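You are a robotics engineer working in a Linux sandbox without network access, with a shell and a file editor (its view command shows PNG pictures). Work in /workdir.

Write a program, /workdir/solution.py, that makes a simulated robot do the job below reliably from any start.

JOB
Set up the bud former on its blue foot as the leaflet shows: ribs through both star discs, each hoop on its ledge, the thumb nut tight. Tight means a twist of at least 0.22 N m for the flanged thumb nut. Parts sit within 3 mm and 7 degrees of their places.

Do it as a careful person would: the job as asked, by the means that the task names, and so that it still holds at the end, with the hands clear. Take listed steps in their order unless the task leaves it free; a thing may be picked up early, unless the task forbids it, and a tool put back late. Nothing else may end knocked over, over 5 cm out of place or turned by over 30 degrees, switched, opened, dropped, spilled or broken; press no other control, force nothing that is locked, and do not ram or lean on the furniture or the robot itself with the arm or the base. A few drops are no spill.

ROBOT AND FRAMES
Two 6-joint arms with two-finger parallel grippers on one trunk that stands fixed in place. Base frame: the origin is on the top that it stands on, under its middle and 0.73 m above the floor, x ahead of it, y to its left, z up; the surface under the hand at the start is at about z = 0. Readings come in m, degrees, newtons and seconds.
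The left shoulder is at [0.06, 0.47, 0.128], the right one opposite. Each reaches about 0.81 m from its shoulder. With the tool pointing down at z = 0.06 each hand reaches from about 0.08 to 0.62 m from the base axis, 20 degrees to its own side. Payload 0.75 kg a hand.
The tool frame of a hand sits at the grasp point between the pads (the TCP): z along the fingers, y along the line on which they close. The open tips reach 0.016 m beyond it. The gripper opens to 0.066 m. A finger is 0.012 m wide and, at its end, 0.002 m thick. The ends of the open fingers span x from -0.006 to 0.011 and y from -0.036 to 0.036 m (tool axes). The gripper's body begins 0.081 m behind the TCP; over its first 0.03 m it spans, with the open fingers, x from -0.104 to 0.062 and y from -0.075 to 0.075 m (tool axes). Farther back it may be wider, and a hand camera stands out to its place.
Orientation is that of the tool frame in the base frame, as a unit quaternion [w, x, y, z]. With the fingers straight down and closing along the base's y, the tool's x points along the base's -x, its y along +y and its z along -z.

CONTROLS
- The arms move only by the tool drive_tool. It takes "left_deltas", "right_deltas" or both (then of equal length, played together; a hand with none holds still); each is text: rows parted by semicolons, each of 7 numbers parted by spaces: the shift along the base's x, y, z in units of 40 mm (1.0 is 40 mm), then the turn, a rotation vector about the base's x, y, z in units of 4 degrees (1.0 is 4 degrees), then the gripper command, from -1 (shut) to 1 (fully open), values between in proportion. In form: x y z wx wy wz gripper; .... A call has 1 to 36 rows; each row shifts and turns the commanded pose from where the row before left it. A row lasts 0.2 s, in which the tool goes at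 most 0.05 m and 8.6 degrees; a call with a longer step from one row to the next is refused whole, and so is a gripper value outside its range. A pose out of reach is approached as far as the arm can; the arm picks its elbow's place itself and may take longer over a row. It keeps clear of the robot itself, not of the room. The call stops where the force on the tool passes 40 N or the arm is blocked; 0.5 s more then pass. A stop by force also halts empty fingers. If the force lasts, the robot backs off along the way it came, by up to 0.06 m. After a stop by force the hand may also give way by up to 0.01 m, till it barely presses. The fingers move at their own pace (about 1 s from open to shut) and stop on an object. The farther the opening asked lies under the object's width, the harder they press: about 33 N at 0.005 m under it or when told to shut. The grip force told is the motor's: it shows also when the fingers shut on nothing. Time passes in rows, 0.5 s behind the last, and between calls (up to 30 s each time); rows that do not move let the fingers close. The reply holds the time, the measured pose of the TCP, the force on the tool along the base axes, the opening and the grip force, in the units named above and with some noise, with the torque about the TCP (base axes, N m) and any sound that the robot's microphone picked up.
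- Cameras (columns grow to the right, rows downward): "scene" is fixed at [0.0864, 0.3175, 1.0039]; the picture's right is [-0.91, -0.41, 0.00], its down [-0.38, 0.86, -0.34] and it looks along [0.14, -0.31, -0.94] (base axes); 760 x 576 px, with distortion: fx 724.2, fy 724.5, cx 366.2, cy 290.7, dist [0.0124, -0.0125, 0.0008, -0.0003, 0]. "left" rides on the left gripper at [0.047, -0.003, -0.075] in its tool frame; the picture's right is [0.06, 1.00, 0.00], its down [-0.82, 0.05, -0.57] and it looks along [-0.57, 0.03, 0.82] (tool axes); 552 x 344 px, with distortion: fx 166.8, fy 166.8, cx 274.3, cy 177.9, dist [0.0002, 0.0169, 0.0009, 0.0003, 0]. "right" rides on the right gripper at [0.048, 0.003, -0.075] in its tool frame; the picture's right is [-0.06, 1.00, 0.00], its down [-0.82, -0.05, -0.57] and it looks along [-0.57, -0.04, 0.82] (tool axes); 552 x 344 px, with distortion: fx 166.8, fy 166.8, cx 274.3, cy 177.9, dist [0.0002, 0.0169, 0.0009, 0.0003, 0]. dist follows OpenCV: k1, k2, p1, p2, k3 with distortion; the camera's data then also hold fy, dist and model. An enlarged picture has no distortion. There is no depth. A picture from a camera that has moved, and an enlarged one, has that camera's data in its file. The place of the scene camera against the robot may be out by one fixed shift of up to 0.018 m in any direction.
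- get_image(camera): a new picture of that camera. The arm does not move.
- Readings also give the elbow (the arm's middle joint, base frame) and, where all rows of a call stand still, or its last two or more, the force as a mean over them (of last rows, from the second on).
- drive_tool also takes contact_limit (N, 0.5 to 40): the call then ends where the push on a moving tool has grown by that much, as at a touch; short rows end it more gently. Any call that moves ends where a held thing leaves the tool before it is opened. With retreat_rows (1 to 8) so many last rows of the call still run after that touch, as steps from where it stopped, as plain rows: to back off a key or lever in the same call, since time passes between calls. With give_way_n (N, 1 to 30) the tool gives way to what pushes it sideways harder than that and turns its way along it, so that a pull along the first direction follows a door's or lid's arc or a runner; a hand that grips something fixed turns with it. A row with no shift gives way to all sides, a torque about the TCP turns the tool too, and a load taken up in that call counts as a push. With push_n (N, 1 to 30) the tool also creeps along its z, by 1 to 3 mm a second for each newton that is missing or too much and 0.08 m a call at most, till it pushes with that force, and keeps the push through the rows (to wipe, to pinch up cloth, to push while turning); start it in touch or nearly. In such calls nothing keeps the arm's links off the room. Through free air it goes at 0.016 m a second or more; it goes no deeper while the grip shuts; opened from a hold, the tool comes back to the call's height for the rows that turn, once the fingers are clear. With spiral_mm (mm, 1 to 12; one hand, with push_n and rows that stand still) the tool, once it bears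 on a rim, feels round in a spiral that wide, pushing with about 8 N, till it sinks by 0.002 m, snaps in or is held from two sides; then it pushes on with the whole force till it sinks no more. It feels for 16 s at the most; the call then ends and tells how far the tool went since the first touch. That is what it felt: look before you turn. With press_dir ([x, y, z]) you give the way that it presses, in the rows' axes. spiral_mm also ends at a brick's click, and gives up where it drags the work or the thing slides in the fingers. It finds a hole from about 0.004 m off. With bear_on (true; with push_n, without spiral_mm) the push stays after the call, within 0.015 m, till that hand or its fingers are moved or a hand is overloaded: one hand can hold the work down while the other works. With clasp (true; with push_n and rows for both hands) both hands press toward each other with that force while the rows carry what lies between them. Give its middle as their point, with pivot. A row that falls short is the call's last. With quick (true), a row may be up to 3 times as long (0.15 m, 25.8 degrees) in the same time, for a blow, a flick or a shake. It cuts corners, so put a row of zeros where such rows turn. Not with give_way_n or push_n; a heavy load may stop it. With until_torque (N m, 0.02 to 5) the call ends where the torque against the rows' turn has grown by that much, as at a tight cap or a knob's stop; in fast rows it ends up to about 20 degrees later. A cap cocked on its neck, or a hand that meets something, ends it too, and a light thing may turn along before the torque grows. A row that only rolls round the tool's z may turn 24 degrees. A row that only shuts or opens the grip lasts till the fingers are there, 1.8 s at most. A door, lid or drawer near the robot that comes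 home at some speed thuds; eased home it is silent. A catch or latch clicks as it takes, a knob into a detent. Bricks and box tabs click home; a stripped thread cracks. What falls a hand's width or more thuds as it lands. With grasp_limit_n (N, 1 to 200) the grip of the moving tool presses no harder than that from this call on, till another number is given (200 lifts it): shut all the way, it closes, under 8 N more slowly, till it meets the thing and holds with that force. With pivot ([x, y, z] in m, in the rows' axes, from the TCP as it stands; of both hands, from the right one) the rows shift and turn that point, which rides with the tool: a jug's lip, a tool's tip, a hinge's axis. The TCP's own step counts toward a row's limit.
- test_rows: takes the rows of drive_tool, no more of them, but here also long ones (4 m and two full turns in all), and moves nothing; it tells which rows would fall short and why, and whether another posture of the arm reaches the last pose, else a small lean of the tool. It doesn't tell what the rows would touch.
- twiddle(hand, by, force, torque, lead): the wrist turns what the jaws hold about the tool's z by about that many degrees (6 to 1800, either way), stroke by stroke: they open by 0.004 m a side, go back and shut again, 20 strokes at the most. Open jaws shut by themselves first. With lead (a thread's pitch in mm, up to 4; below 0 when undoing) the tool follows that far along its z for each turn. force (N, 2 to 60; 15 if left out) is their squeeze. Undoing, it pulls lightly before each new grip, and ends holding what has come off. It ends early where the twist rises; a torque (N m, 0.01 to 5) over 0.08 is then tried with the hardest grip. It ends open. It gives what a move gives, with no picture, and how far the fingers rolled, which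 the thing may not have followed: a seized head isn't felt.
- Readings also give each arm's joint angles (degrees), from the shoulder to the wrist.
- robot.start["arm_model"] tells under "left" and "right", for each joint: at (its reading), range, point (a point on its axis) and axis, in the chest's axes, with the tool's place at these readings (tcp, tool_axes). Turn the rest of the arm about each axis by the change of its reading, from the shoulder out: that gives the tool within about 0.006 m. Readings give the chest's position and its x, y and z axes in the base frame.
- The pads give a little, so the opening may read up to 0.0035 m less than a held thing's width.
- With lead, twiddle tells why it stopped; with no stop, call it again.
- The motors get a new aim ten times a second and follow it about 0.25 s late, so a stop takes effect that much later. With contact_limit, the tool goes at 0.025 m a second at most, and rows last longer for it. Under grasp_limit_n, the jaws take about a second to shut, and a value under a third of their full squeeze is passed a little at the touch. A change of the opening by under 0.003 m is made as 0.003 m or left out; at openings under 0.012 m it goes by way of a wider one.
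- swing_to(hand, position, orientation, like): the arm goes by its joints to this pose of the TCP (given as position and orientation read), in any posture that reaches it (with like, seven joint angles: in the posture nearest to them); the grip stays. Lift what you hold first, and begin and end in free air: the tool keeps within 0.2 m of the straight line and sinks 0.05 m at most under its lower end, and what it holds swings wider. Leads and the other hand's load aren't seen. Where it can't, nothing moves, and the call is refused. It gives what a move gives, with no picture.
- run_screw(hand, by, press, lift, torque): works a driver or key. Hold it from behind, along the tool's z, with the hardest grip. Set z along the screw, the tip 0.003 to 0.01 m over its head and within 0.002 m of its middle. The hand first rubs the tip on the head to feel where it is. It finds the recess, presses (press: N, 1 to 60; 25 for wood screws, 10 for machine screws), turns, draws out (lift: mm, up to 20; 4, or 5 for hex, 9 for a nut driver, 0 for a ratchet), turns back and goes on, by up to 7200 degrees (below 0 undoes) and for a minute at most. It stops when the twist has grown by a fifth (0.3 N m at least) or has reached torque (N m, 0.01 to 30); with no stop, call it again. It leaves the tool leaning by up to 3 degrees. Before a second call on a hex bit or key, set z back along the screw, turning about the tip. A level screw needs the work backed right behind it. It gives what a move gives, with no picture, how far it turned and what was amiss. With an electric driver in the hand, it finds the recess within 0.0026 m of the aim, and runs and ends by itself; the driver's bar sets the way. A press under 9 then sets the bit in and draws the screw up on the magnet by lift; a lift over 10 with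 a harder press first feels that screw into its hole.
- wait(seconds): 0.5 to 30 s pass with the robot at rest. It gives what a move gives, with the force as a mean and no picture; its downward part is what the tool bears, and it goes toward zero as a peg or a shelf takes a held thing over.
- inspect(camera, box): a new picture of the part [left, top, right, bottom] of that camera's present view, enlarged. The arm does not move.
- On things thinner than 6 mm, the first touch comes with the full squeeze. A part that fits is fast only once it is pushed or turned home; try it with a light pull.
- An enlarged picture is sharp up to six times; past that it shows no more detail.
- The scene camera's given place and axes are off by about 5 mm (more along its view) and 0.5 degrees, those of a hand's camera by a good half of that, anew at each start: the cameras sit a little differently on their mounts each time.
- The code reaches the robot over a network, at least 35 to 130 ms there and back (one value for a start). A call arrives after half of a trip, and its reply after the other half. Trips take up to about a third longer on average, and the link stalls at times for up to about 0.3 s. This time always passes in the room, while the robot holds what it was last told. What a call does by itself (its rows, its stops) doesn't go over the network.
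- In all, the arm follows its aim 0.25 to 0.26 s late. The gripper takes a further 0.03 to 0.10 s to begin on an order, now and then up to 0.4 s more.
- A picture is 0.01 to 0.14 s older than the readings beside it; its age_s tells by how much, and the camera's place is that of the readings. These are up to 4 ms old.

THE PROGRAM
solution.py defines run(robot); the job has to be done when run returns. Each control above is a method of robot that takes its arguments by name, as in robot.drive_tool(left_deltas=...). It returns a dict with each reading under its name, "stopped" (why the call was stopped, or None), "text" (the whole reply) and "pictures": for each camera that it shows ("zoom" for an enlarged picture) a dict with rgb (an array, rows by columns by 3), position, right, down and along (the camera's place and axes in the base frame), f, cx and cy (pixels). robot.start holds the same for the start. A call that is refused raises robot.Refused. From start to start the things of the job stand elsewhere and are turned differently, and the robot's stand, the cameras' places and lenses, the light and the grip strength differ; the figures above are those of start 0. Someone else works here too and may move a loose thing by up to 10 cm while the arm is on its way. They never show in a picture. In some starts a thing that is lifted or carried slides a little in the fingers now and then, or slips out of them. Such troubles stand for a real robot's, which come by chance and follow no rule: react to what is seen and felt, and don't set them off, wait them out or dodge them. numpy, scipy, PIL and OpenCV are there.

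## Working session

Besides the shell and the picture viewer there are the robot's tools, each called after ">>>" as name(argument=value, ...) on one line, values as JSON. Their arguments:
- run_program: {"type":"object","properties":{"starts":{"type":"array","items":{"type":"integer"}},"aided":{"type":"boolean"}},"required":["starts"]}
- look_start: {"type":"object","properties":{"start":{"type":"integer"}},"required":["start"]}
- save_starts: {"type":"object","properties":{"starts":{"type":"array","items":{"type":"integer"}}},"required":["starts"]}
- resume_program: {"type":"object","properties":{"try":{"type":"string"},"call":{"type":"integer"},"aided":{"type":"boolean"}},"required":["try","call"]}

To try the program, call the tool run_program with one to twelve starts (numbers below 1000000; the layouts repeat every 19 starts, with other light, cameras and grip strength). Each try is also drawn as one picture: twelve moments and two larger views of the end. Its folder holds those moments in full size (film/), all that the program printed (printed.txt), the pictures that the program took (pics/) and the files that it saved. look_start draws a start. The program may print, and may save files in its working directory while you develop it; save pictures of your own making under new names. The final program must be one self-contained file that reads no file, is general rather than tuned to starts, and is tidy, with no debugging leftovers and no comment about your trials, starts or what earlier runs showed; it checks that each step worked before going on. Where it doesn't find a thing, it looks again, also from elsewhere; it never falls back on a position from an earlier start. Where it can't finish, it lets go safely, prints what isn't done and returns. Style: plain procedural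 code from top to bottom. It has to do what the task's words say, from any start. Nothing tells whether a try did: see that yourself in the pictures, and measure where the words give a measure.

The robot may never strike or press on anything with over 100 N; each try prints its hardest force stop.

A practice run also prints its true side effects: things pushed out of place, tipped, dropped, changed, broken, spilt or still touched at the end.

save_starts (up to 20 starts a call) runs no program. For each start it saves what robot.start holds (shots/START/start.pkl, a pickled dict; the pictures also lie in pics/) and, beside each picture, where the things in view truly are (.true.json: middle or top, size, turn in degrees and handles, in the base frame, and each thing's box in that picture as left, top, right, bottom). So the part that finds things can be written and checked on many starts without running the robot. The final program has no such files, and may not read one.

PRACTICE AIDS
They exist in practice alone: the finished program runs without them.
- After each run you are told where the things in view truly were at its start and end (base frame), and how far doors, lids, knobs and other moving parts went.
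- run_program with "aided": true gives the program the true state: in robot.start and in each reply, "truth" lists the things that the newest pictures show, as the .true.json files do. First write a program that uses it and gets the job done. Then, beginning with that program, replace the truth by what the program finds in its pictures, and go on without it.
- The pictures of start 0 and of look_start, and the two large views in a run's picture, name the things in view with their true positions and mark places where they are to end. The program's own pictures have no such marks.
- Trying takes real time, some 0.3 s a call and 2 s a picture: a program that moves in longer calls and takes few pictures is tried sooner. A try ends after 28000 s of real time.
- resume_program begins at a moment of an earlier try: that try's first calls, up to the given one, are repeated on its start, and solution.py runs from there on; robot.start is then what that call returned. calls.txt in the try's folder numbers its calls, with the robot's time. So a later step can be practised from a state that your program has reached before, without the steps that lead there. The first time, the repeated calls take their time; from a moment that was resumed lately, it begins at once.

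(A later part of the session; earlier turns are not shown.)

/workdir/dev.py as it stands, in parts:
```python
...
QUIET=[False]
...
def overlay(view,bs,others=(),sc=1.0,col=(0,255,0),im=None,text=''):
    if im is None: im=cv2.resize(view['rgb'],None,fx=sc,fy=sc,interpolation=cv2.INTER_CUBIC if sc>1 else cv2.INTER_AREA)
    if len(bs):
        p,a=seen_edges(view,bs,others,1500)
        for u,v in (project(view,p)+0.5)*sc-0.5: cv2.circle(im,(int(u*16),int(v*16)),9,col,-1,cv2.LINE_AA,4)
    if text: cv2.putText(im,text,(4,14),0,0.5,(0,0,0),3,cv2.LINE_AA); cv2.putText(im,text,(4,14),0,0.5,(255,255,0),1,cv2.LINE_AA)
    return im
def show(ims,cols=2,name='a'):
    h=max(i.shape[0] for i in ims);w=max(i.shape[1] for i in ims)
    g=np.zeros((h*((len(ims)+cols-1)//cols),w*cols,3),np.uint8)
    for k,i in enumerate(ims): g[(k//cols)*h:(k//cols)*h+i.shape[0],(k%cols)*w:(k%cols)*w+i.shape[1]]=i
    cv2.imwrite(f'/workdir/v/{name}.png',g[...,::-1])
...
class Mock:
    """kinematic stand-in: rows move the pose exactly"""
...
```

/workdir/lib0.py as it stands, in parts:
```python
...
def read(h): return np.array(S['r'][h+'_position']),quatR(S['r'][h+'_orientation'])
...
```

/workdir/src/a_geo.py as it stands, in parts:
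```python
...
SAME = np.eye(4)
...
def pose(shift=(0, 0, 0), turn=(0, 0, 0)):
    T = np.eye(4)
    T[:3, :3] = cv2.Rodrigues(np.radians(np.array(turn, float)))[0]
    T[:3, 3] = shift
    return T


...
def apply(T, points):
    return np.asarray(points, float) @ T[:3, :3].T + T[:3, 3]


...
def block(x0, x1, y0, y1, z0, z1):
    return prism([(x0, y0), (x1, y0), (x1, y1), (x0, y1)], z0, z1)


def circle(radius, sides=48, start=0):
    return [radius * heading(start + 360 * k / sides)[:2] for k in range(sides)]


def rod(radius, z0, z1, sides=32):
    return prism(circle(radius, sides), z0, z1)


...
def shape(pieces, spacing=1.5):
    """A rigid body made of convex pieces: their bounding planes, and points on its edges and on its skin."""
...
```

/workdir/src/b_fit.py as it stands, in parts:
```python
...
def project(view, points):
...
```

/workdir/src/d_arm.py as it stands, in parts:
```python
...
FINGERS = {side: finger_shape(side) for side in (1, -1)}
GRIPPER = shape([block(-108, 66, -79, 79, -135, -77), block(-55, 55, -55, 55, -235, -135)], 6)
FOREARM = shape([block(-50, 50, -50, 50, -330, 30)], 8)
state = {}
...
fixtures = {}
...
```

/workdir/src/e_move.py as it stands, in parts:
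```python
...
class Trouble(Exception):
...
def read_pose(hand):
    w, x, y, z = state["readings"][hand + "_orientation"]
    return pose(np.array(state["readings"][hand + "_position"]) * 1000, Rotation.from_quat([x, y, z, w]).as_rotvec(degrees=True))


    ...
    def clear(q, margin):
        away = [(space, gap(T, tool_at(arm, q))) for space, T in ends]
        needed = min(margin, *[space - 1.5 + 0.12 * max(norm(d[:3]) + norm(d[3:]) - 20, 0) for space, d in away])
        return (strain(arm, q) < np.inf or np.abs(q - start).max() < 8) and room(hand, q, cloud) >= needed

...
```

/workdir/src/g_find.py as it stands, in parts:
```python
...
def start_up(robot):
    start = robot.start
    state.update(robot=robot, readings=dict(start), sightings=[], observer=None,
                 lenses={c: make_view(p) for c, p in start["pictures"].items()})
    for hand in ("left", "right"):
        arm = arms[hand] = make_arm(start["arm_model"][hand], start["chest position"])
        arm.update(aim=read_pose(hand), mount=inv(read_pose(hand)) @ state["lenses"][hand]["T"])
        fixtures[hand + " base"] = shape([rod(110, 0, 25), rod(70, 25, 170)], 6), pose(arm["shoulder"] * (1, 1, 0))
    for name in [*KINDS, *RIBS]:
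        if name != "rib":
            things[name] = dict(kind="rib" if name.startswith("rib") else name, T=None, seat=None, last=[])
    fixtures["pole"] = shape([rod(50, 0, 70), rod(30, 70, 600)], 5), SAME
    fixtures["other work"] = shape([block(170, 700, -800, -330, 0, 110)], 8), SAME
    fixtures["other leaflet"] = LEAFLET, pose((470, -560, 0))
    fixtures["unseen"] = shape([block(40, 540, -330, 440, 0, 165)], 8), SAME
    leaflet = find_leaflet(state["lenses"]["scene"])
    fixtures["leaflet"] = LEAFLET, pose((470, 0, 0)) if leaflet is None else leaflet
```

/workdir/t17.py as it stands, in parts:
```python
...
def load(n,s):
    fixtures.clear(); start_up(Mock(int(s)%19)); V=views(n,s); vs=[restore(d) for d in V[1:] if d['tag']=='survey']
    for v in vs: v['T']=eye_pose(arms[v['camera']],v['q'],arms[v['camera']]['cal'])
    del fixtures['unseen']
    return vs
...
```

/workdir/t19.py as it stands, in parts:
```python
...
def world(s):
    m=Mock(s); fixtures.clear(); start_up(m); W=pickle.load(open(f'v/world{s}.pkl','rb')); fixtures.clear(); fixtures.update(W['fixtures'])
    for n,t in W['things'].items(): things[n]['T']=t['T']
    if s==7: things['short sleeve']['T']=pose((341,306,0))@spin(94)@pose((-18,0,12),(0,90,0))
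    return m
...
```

View /workdir/shots/1/pics/000_scene.png

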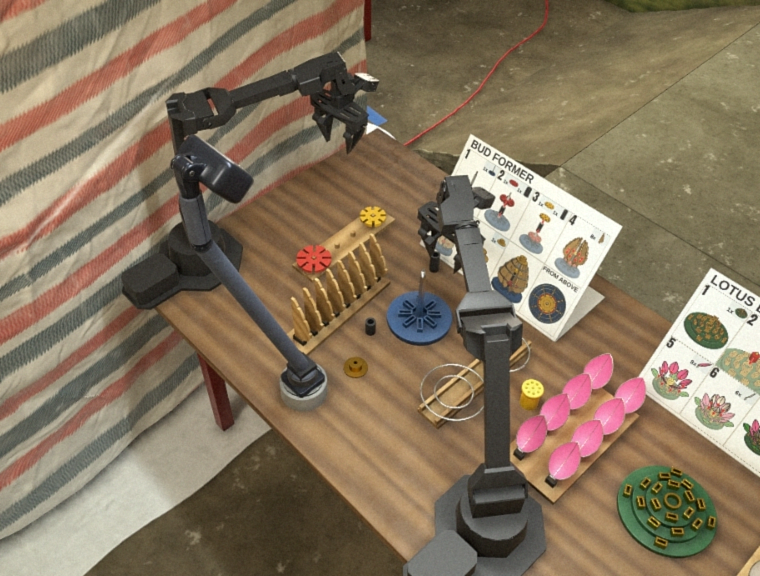

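```bash
cd /workdir && python3 - <<'E'
from dev import *
ims=[]
for s in (1,4,9,12):
    st=pickle.load(open(f'shots/{s}/start.pkl','rb'))
    m=Mock(s); fixtures.clear(); start_up(m)
    v=state['lenses']['scene']
    for h in arms:
        T=read_pose(h); uv=project(v,apply(T,[(0,0,-90)]))[0].astype(int)
        im=overlay(v,[(GRIPPER,T)],sc=3.0,col=(0,255,0))
        c=np.clip(uv*3,(230,230),np.array(im.shape[1::-1])-230)
        ims.append(im[c[1]-230:c[1]+230,c[0]-230:c[0]+230])
show(ims,4)
E
```

```text
leaflet [516.89 -65.73  -1.02] 0.76
leaflet [517.07 -11.06  -4.91] 0.91
leaflet [599.31 -87.8    1.87] 0.83
leaflet [489.31  55.58   1.64] 0.82
```

View /workdir/v/a.png

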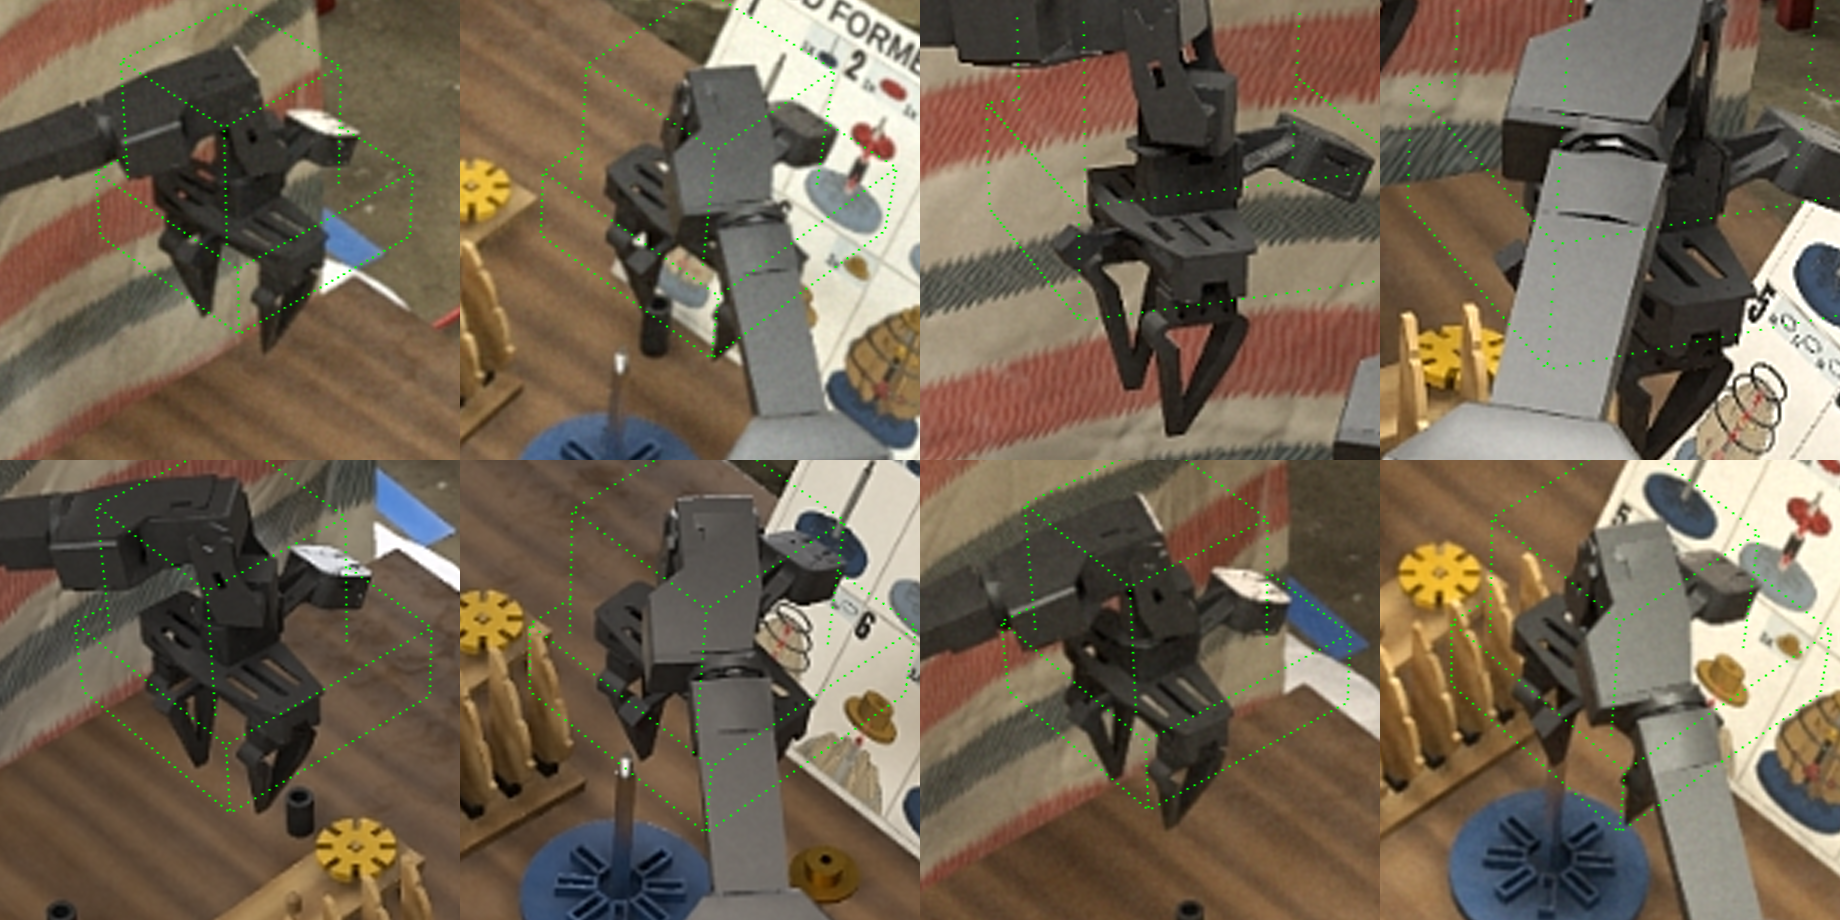

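```bash
cd /workdir && python3 - <<'E'
from dev import *
QUIET[0]=True
G2=shape([block(-34,34,-78,78,-135,-77),block(-107,65,-29,29,-140,-72), block(-45, 45, -45, 45, -235, -135)],3)
PO=shape([rod(46,0,30),rod(30,30,70),rod(18,70,600)],3)
ims=[]
for s in (4,9,12,3):
    m=Mock(s); fixtures.clear(); start_up(m)
    v=state['lenses']['scene']
    T=read_pose('left'); uv=project(v,apply(T,[(0,0,-90)]))[0].astype(int)
    im=overlay(v,[(G2,T)],sc=3.0,col=(0,255,0))
    c=np.clip(uv*3,(230,230),np.array(im.shape[1::-1])-230)
    ims.append(im[c[1]-230:c[1]+230,c[0]-230:c[0]+230])
for s in (0,1,4,12):
    m=Mock(s); fixtures.clear(); start_up(m)
    v=state['lenses']['scene']
    uv=project(v,np.array([(0,0,170.)]))[0].astype(int)
    im=overlay(v,[(PO,SAME)],sc=1.6,col=(0,255,0))
    c=np.clip((uv*1.6).astype(int),(230,230),np.array(im.shape[1::-1])-230)
    ims.append(im[c[1]-230:c[1]+230,c[0]-230:c[0]+230])
show(ims,4)
E
```

```text
(no output)
```

View /workdir/v/a.png

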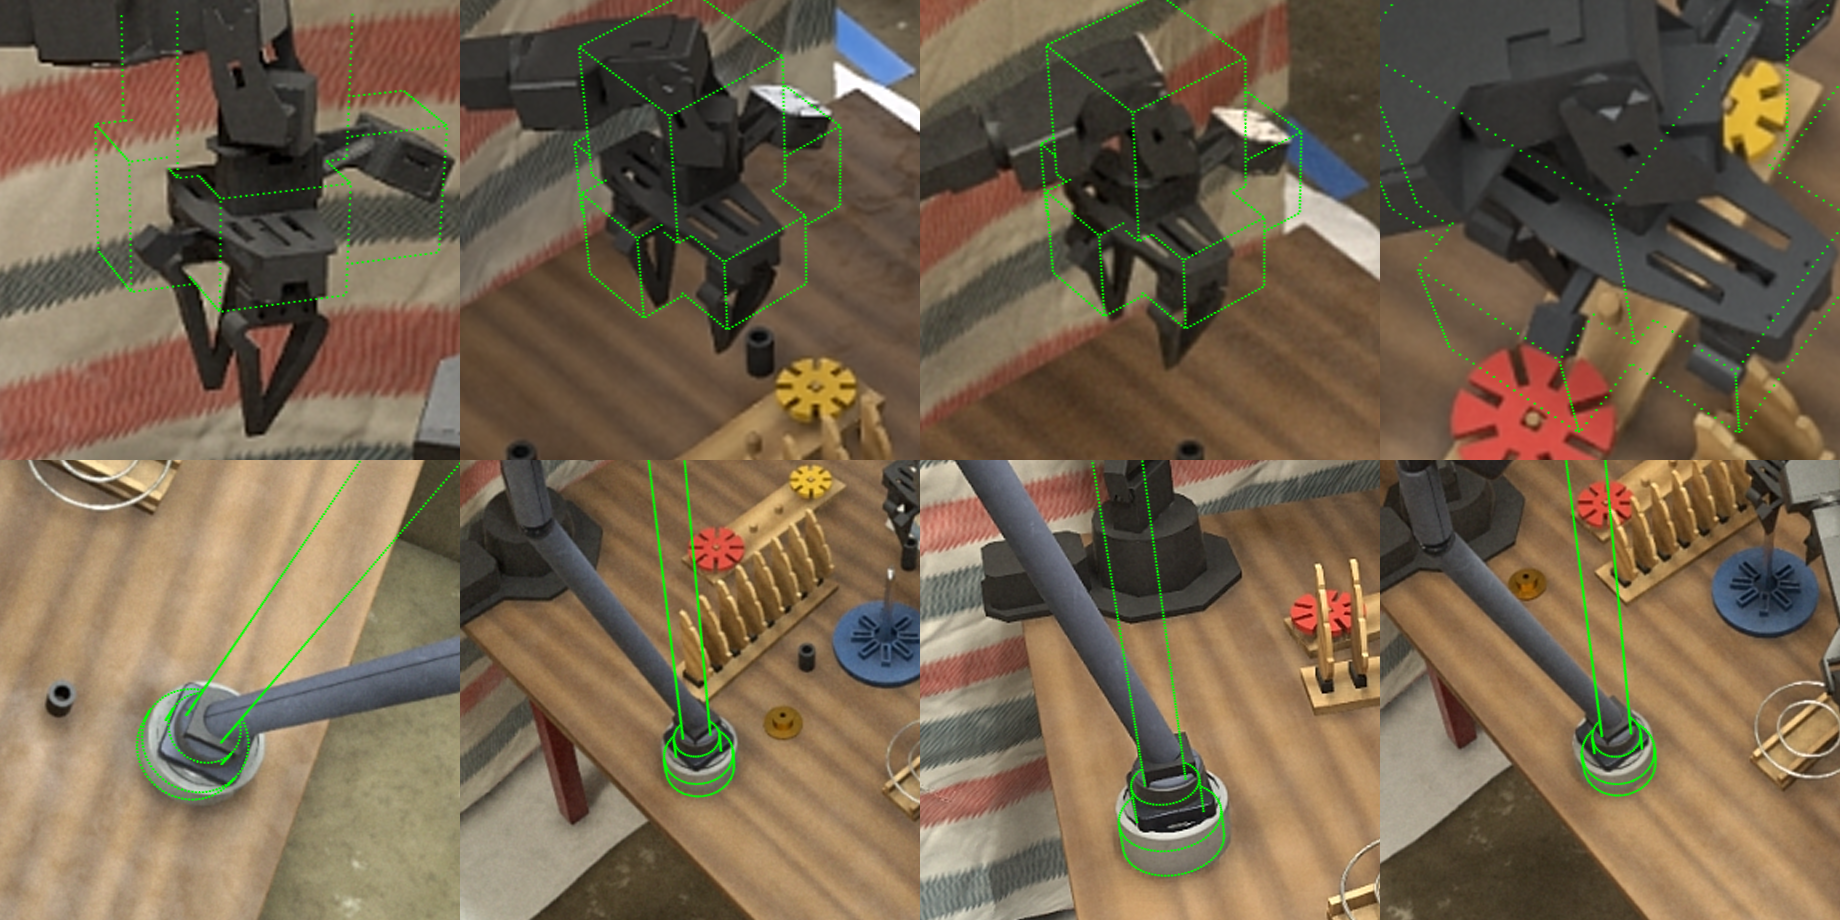

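```bash
cd /workdir && python3 - <<'E'
from dev import *
QUIET[0]=True
ims=[]
for s in (1,12,9,4):
    m=Mock(s); fixtures.clear(); start_up(m)
    v=state['lenses']['scene']; print(s,v['T'][:3,3])
    im=v['rgb'].copy()
    for (x,z),col in [((x,z),c) for x,c in ((-200,(255,0,0)),(-100,(255,255,0)),(0,(0,255,0)),(100,(0,255,255))) for z in range(100,701,100)]:
        u=project(v,np.array([(x,0,z)],float))[0]
        cv2.circle(im,tuple(u.astype(int)),3,col,-1)
    ims.append(im)
show(ims,2)
E
```

```text
1 [-546.9 -784.2 1438.4]
12 [-423.5 -683.4 1435.8]
9 [-426.  -818.4 1414. ]
4 [ -82.9 -874.7  811.2]
```

View /workdir/v/a.png

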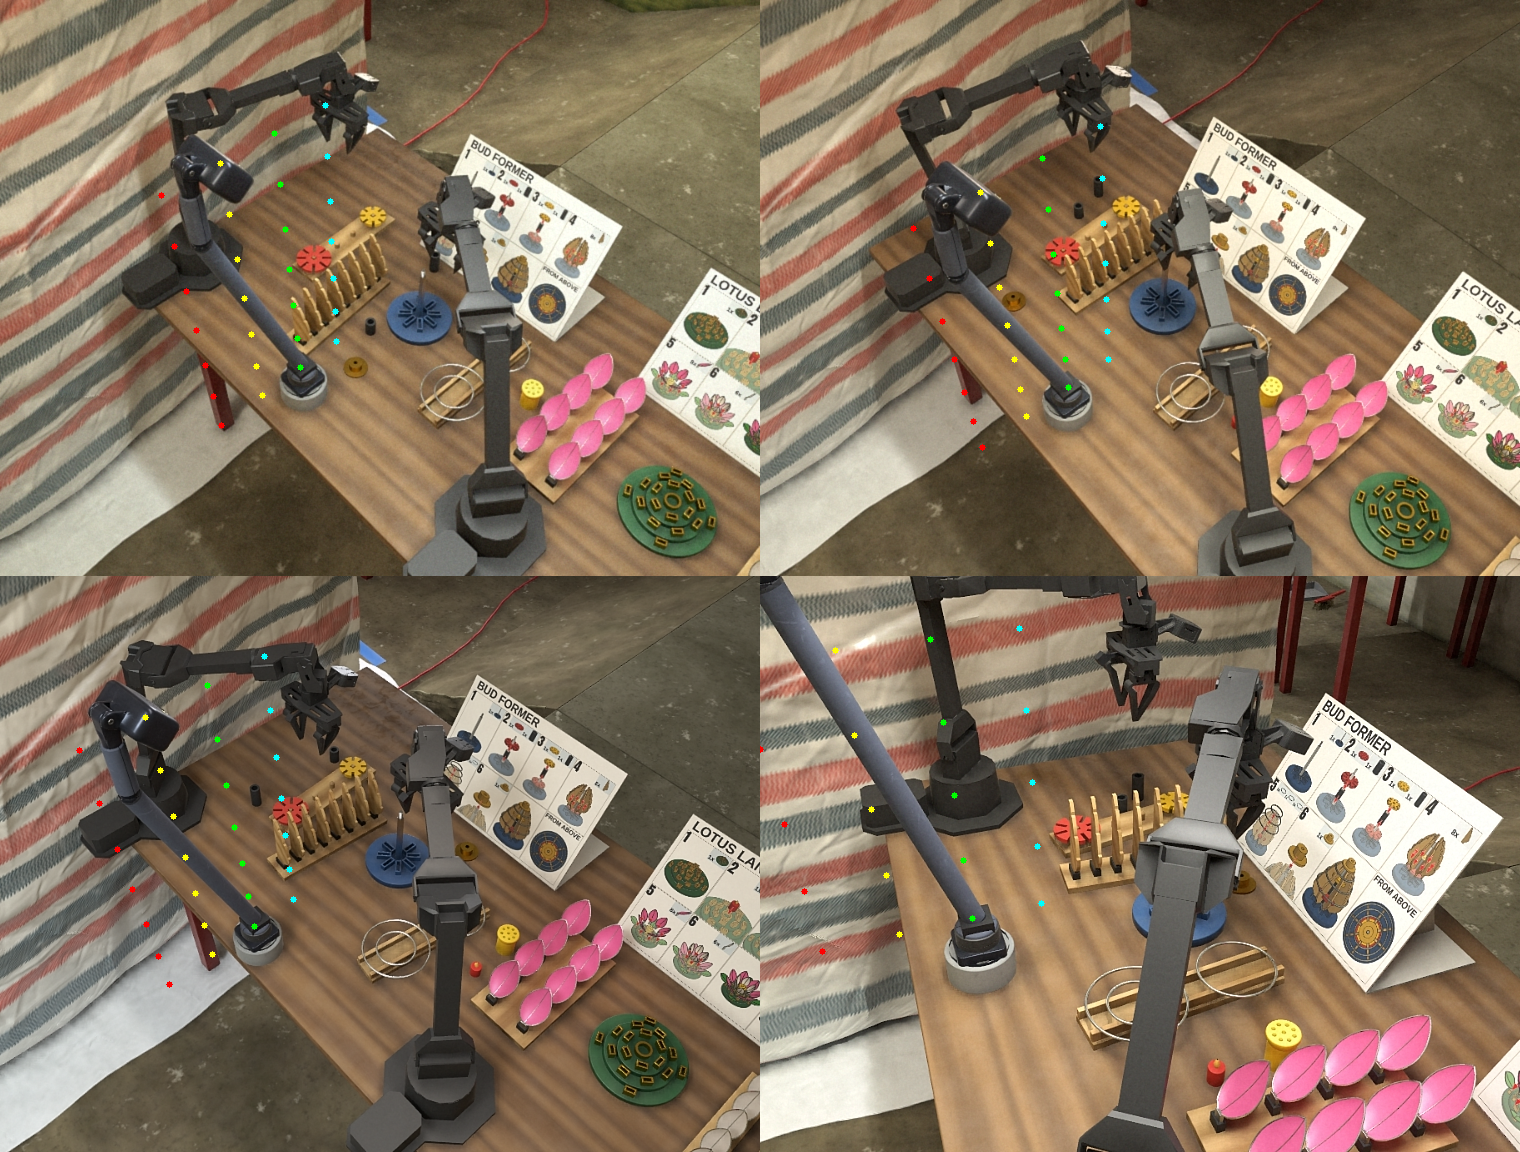

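```bash
cd /workdir && python3 - <<'E'
def sub(f,a,b):
    s=open(f).read(); assert a in s,(f,a); open(f,'w').write(s.replace(a,b,1))
sub('src/d_arm.py',"GRIPPER = shape([block(-108, 66, -79, 79, -135, -77), block(-55, 55, -55, 55, -235, -135)], 6)","GRIPPER = shape([block(-36, 36, -79, 79, -138, -77), block(-112, 66, -31, 31, -145, -72), block(-48, 48, -48, 48, -235, -135)], 4)")
sub('src/g_find.py','''fixtures["pole"] = shape([rod(50, 0, 70), rod(30, 70, 600)], 5), SAME''','''fixtures["mast"] = shape([rod(50, 0, 55), rod(40, 55, 110), apply(pose((0, 0, 90), (0, -19, 0)), rod(24, 0, 600))], 4), SAME''')
sub('t19.py',"fixtures.clear(); fixtures.update(W['fixtures'])","mast=fixtures['mast']; fixtures.clear(); fixtures.update(W['fixtures']); del fixtures['pole']; fixtures['mast']=mast")
E
(timeout 550 python3 t31.py 10 1 3 5 > /tmp/a.txt 2>&1 &  timeout 550 python3 t31.py 6 8 9 11 > /tmp/b.txt 2>&1; wait); cat /tmp/a.txt /tmp/b.txt | tr -s ' '
```

```text
layout 10 [365. 21.] rack x [280, 316, 352, 388, 424, 460, 496, 532] y 206
 0 l 3.3(10) r 4.3( 8) 3 3 3 3 3 3 4 4 | l inf( 0) r inf( 0) - - - - - - - -
 -45 l 3.2( 3) r 1.2(32) 2 3 3 3 3 3 3 4 | l inf( 0) r 1.2(32) 2 3 6 - - 8 - -
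 45 l 0.9(20) r 3.6( 2) 2 2 2 2 2 3 - - | l 0.9(14) r inf( 0) 3 2 3 3 3 3 - -
 -90 l 3.2( 7) r 0.2(48) 2 3 3 3 3 3 3 4 | l inf( 0) r 0.3(42) 2 3 5 - - 7 - -
 90 l 0.6(18) r 3.7( 8) 1 1 1 1 2 2 3 - | l 0.8(10) r inf( 0) 2 2 2 2 3 3 - -
 -135 l 2.6( 7) r 0.2(43) 2 3 4 4 4 4 4 4 | l inf( 0) r 0.4(39) 2 3 5 - - 9 - -
 135 l 0.2(21) r inf( 0) 1 1 1 1 1 2 3 - | l 0.4(16) r inf( 0) 2 2 2 2 3 - - -
 180 l 0.2(53) r 0.3(48) 1 1 1 1 2 2 3 - | l 0.3(44) r 0.3(44) 1 2 2 2 2 3 - -
layout 1 [323. -29.] rack x [74, 110, 146, 181, 217, 253, 289, 325] y 137
 0 l 3.8( 8) r 2.3(16) - - - - - 4 4 4 | l inf( 0) r inf( 0) - - - - - - - -
 -45 l 3.5( 4) r 0.3(56) 1 1 1 1 1 2 2 2 | l inf( 0) r 0.3(41) 2 2 1 1 1 2 2 2
 45 l 0.5(47) r 2.6( 5) 1 2 2 2 2 2 3 3 | l 0.5(43) r inf( 0) 2 2 2 2 2 2 3 3
 -90 l 3.5( 6) r 0.2(54) 1 1 1 1 1 2 2 2 | l inf( 0) r 0.3(42) 2 2 1 1 1 2 2 2
 90 l 0.6(19) r 2.5(12) 2 2 2 2 2 2 2 2 | l 0.8(11) r inf( 0) 3 3 3 3 3 3 3 3
 -135 l 4.0( 3) r 0.2(48) 1 1 1 1 2 2 2 2 | l inf( 0) r 0.4(42) 2 2 2 2 2 2 2 2
 135 l 0.6(21) r 1.5(19) 2 2 2 2 2 2 2 2 | l 0.8(12) r 1.5( 5) 3 3 3 3 3 3 3 3
 180 l 0.3(39) r 0.2(44) 1 1 1 1 1 1 2 2 | l 0.3(33) r 0.3(34) 1 1 1 1 1 1 2 2
layout 3 [371. -27.] rack x [113, 149, 185, 220, 256, 291, 327, 362] y 136
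 0 l 4.6( 6) r 3.3(10) - - - - 6 5 5 5 | l inf( 0) r inf( 0) - - - - - - - -
 -45 l 3.8( 2) r 0.5(47) 2 1 1 1 1 2 2 3 | l inf( 0) r 0.5(41) 2 1 1 1 1 2 2 5
 45 l 1.7(29) r 3.2( 3) 3 3 3 3 3 4 5 - | l 1.7(29) r inf( 0) 3 3 3 3 3 4 5 -
 -90 l 4.0( 6) r 0.2(50) 1 1 1 1 1 2 2 3 | l inf( 0) r 0.3(41) 1 1 1 1 1 2 2 4
 90 l 0.6(17) r 3.1(10) 2 2 2 2 2 2 2 2 | l 0.9(11) r inf( 0) 3 3 3 3 3 3 3 3
 -135 l inf( 0) r 0.2(28) 1 1 2 2 2 2 2 4 | l inf( 0) r 0.4(23) 2 2 2 2 2 2 2 5
 135 l 0.3(15) r 2.3( 7) 2 2 2 2 2 2 2 2 | l 0.4(11) r inf( 0) 5 5 5 5 3 3 3 3
 180 l 0.4(47) r 0.2(54) 1 1 1 1 1 2 2 3 | l 0.4(45) r 0.3(45) 1 1 1 1 1 2 2 3
layout 5 [322. -35.] rack x [177, 213, 249, 285, 321, 357, 393, 429] y 144
 0 l 3.9( 8) r 1.9(17) - - 4 4 4 4 4 4 | l inf( 0) r inf( 0) - - - - - - - -
 -45 l 3.5( 3) r 0.3(58) 1 1 1 2 2 2 2 2 | l inf( 0) r 0.3(42) 1 1 2 2 2 2 2 2
 45 l 0.6(17) r 2.4( 5) 3 3 3 3 3 3 3 4 | l 0.7(16) r inf( 0) 3 3 3 3 3 3 3 4
 -90 l 3.6( 5) r 0.2(52) 1 1 2 2 2 2 2 2 | l inf( 0) r 0.3(41) 1 1 2 2 2 2 2 2
 90 l 0.6(18) r 2.3(12) 2 2 2 2 2 2 2 3 | l 0.8(11) r inf( 0) 3 3 3 3 3 3 3 4
 -135 l 4.4( 3) r 0.2(50) 1 2 2 2 2 2 3 3 | l inf( 0) r 0.4(42) 2 2 2 2 2 2 3 3
 135 l 0.6(19) r 1.3(20) 2 2 2 2 2 2 2 2 | l 0.8(12) r 1.3( 6) 3 3 3 3 3 3 3 4
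 180 l 0.3(38) r 0.2(47) 1 1 1 2 2 2 2 2 | l 0.4(33) r 0.3(34) 1 1 1 2 2 2 2 2
layout 6 [321. -35.] rack x [197, 233, 269, 305, 340, 376, 412, 448] y 127
 0 l 3.9( 8) r 1.9(18) - 4 4 4 4 4 4 4 | l inf( 0) r inf( 0) - - - - - - - -
 -45 l 3.5( 3) r 0.3(63) 1 1 2 2 2 2 2 2 | l inf( 0) r 0.3(47) 1 1 2 2 2 2 2 2
 45 l 0.7(18) r 2.4( 5) 2 2 3 3 3 3 4 - | l 0.7(16) r inf( 0) 2 2 4 3 3 3 4 -
 -90 l 3.6( 5) r 0.2(53) 1 1 2 2 2 2 2 3 | l inf( 0) r 0.3(41) 1 2 2 2 2 2 2 3
 90 l 0.6(17) r 2.3(12) 2 2 2 2 2 2 2 6 | l 0.8( 9) r inf( 0) 3 3 3 3 3 3 3 -
 -135 l 4.3( 3) r 0.2(49) 1 2 2 2 2 2 2 4 | l inf( 0) r 0.4(42) 2 2 2 2 2 2 2 4
 135 l 0.6(21) r 1.1(23) 2 2 2 2 2 2 2 6 | l 0.8(14) r 1.3( 8) 3 3 3 3 3 3 4 -
 180 l 0.3(37) r 0.2(49) 1 1 2 2 2 1 2 3 | l 0.4(32) r 0.3(35) 1 1 2 2 2 1 2 3
layout 8 [323. -31.] rack x [161, 197, 233, 269, 305, 341, 377, 413] y 150
 0 l 3.8( 8) r 2.1(17) - - 4 4 4 4 4 4 | l inf( 0) r inf( 0) - - - - - - - -
 -45 l 3.5( 3) r 0.3(65) 2 1 1 2 2 2 2 2 | l inf( 0) r 0.3(48) 2 2 1 2 2 2 2 2
 45 l 0.5(22) r 2.5( 5) 2 2 2 2 3 3 3 3 | l 0.6(18) r inf( 0) 2 2 2 2 3 3 3 4
 -90 l 3.5( 5) r 0.2(53) 1 2 1 2 2 2 2 2 | l inf( 0) r 0.3(41) 2 2 1 2 2 2 2 2
 90 l 0.6(17) r 2.4(12) 2 2 2 2 2 2 2 2 | l 0.8(11) r inf( 0) 3 3 3 3 3 3 3 3
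 -135 l 4.1( 3) r 0.2(48) 1 2 2 2 2 2 2 2 | l inf( 0) r 0.4(41) 2 2 2 2 2 2 2 2
 135 l 0.3(21) r 1.2(22) 2 2 2 2 2 2 2 2 | l 0.4(15) r 1.4( 8) 3 3 3 3 3 3 3 4
 180 l 0.3(39) r 0.2(47) 1 1 1 2 2 2 2 2 | l 0.4(33) r 0.3(35) 1 1 1 2 2 2 2 2
layout 9 [370. -33.] rack x [168, 204, 240, 275, 311, 347, 383, 419] y 163
 0 l 4.7( 6) r 3.2(11) - 6 5 5 5 5 5 5 | l inf( 0) r inf( 0) - - - - - - - -
 -45 l 4.0( 2) r 0.4(52) 2 2 2 2 2 2 2 4 | l inf( 0) r 0.5(43) 2 2 2 2 2 2 2 5
 45 l inf( 0) r 3.1( 3) - - - - - - - - | l inf( 0) r inf( 0) - - - - - - - -
 -90 l 4.3( 5) r 0.2(50) 1 1 1 1 1 2 2 3 | l inf( 0) r 0.3(41) 2 1 1 1 1 2 2 5
 90 l 0.6(15) r 3.0(10) 2 2 2 2 2 2 2 3 | l 0.9( 9) r inf( 0) 3 3 3 3 3 3 3 5
 -135 l inf( 0) r 0.2(30) 2 2 2 2 2 2 2 4 | l inf( 0) r 0.4(25) 2 2 2 2 2 2 2 5
 135 l 0.4(16) r 2.0(11) 2 2 2 2 2 2 2 3 | l 0.4(12) r 3.0( 2) 3 3 3 3 3 3 3 -
 180 l 0.4(47) r 0.2(55) 1 1 1 1 1 2 2 3 | l 0.4(45) r 0.3(45) 1 1 1 1 1 2 2 5
layout 11 [322. -26.] rack x [192, 228, 264, 299, 335, 371, 406, 442] y 172
 0 l 3.7( 8) r 2.3(15) - 4 4 4 4 4 4 4 | l inf( 0) r inf( 0) - - - - - - - -
 -45 l 3.5( 3) r 0.3(57) 2 2 2 2 2 2 2 1 | l inf( 0) r 0.3(41) 2 2 2 2 2 2 2 1
 45 l 1.0(15) r 2.6( 5) 2 2 2 2 2 3 3 - | l 1.2(11) r inf( 0) 3 3 3 3 3 3 3 -
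 -90 l 3.5( 6) r 0.2(52) 2 2 2 2 2 2 2 2 | l inf( 0) r 0.3(41) 2 2 2 2 2 2 2 2
 90 l 0.6(18) r 2.5(12) 2 2 2 2 2 2 2 3 | l 0.8( 9) r inf( 0) 3 3 2 2 2 3 3 -
 -135 l 3.9( 3) r 0.2(49) 2 2 2 2 2 2 2 2 | l inf( 0) r 0.4(41) 2 2 2 2 2 2 2 2
 135 l 0.3(26) r 1.3(18) 2 2 2 2 2 2 2 4 | l 0.4(17) r 1.6( 5) 3 2 2 2 2 3 4 -
 180 l 0.3(39) r 0.2(43) 1 1 1 2 2 2 2 1 | l 0.3(33) r 0.3(31) 1 1 1 2 2 2 2 1
```

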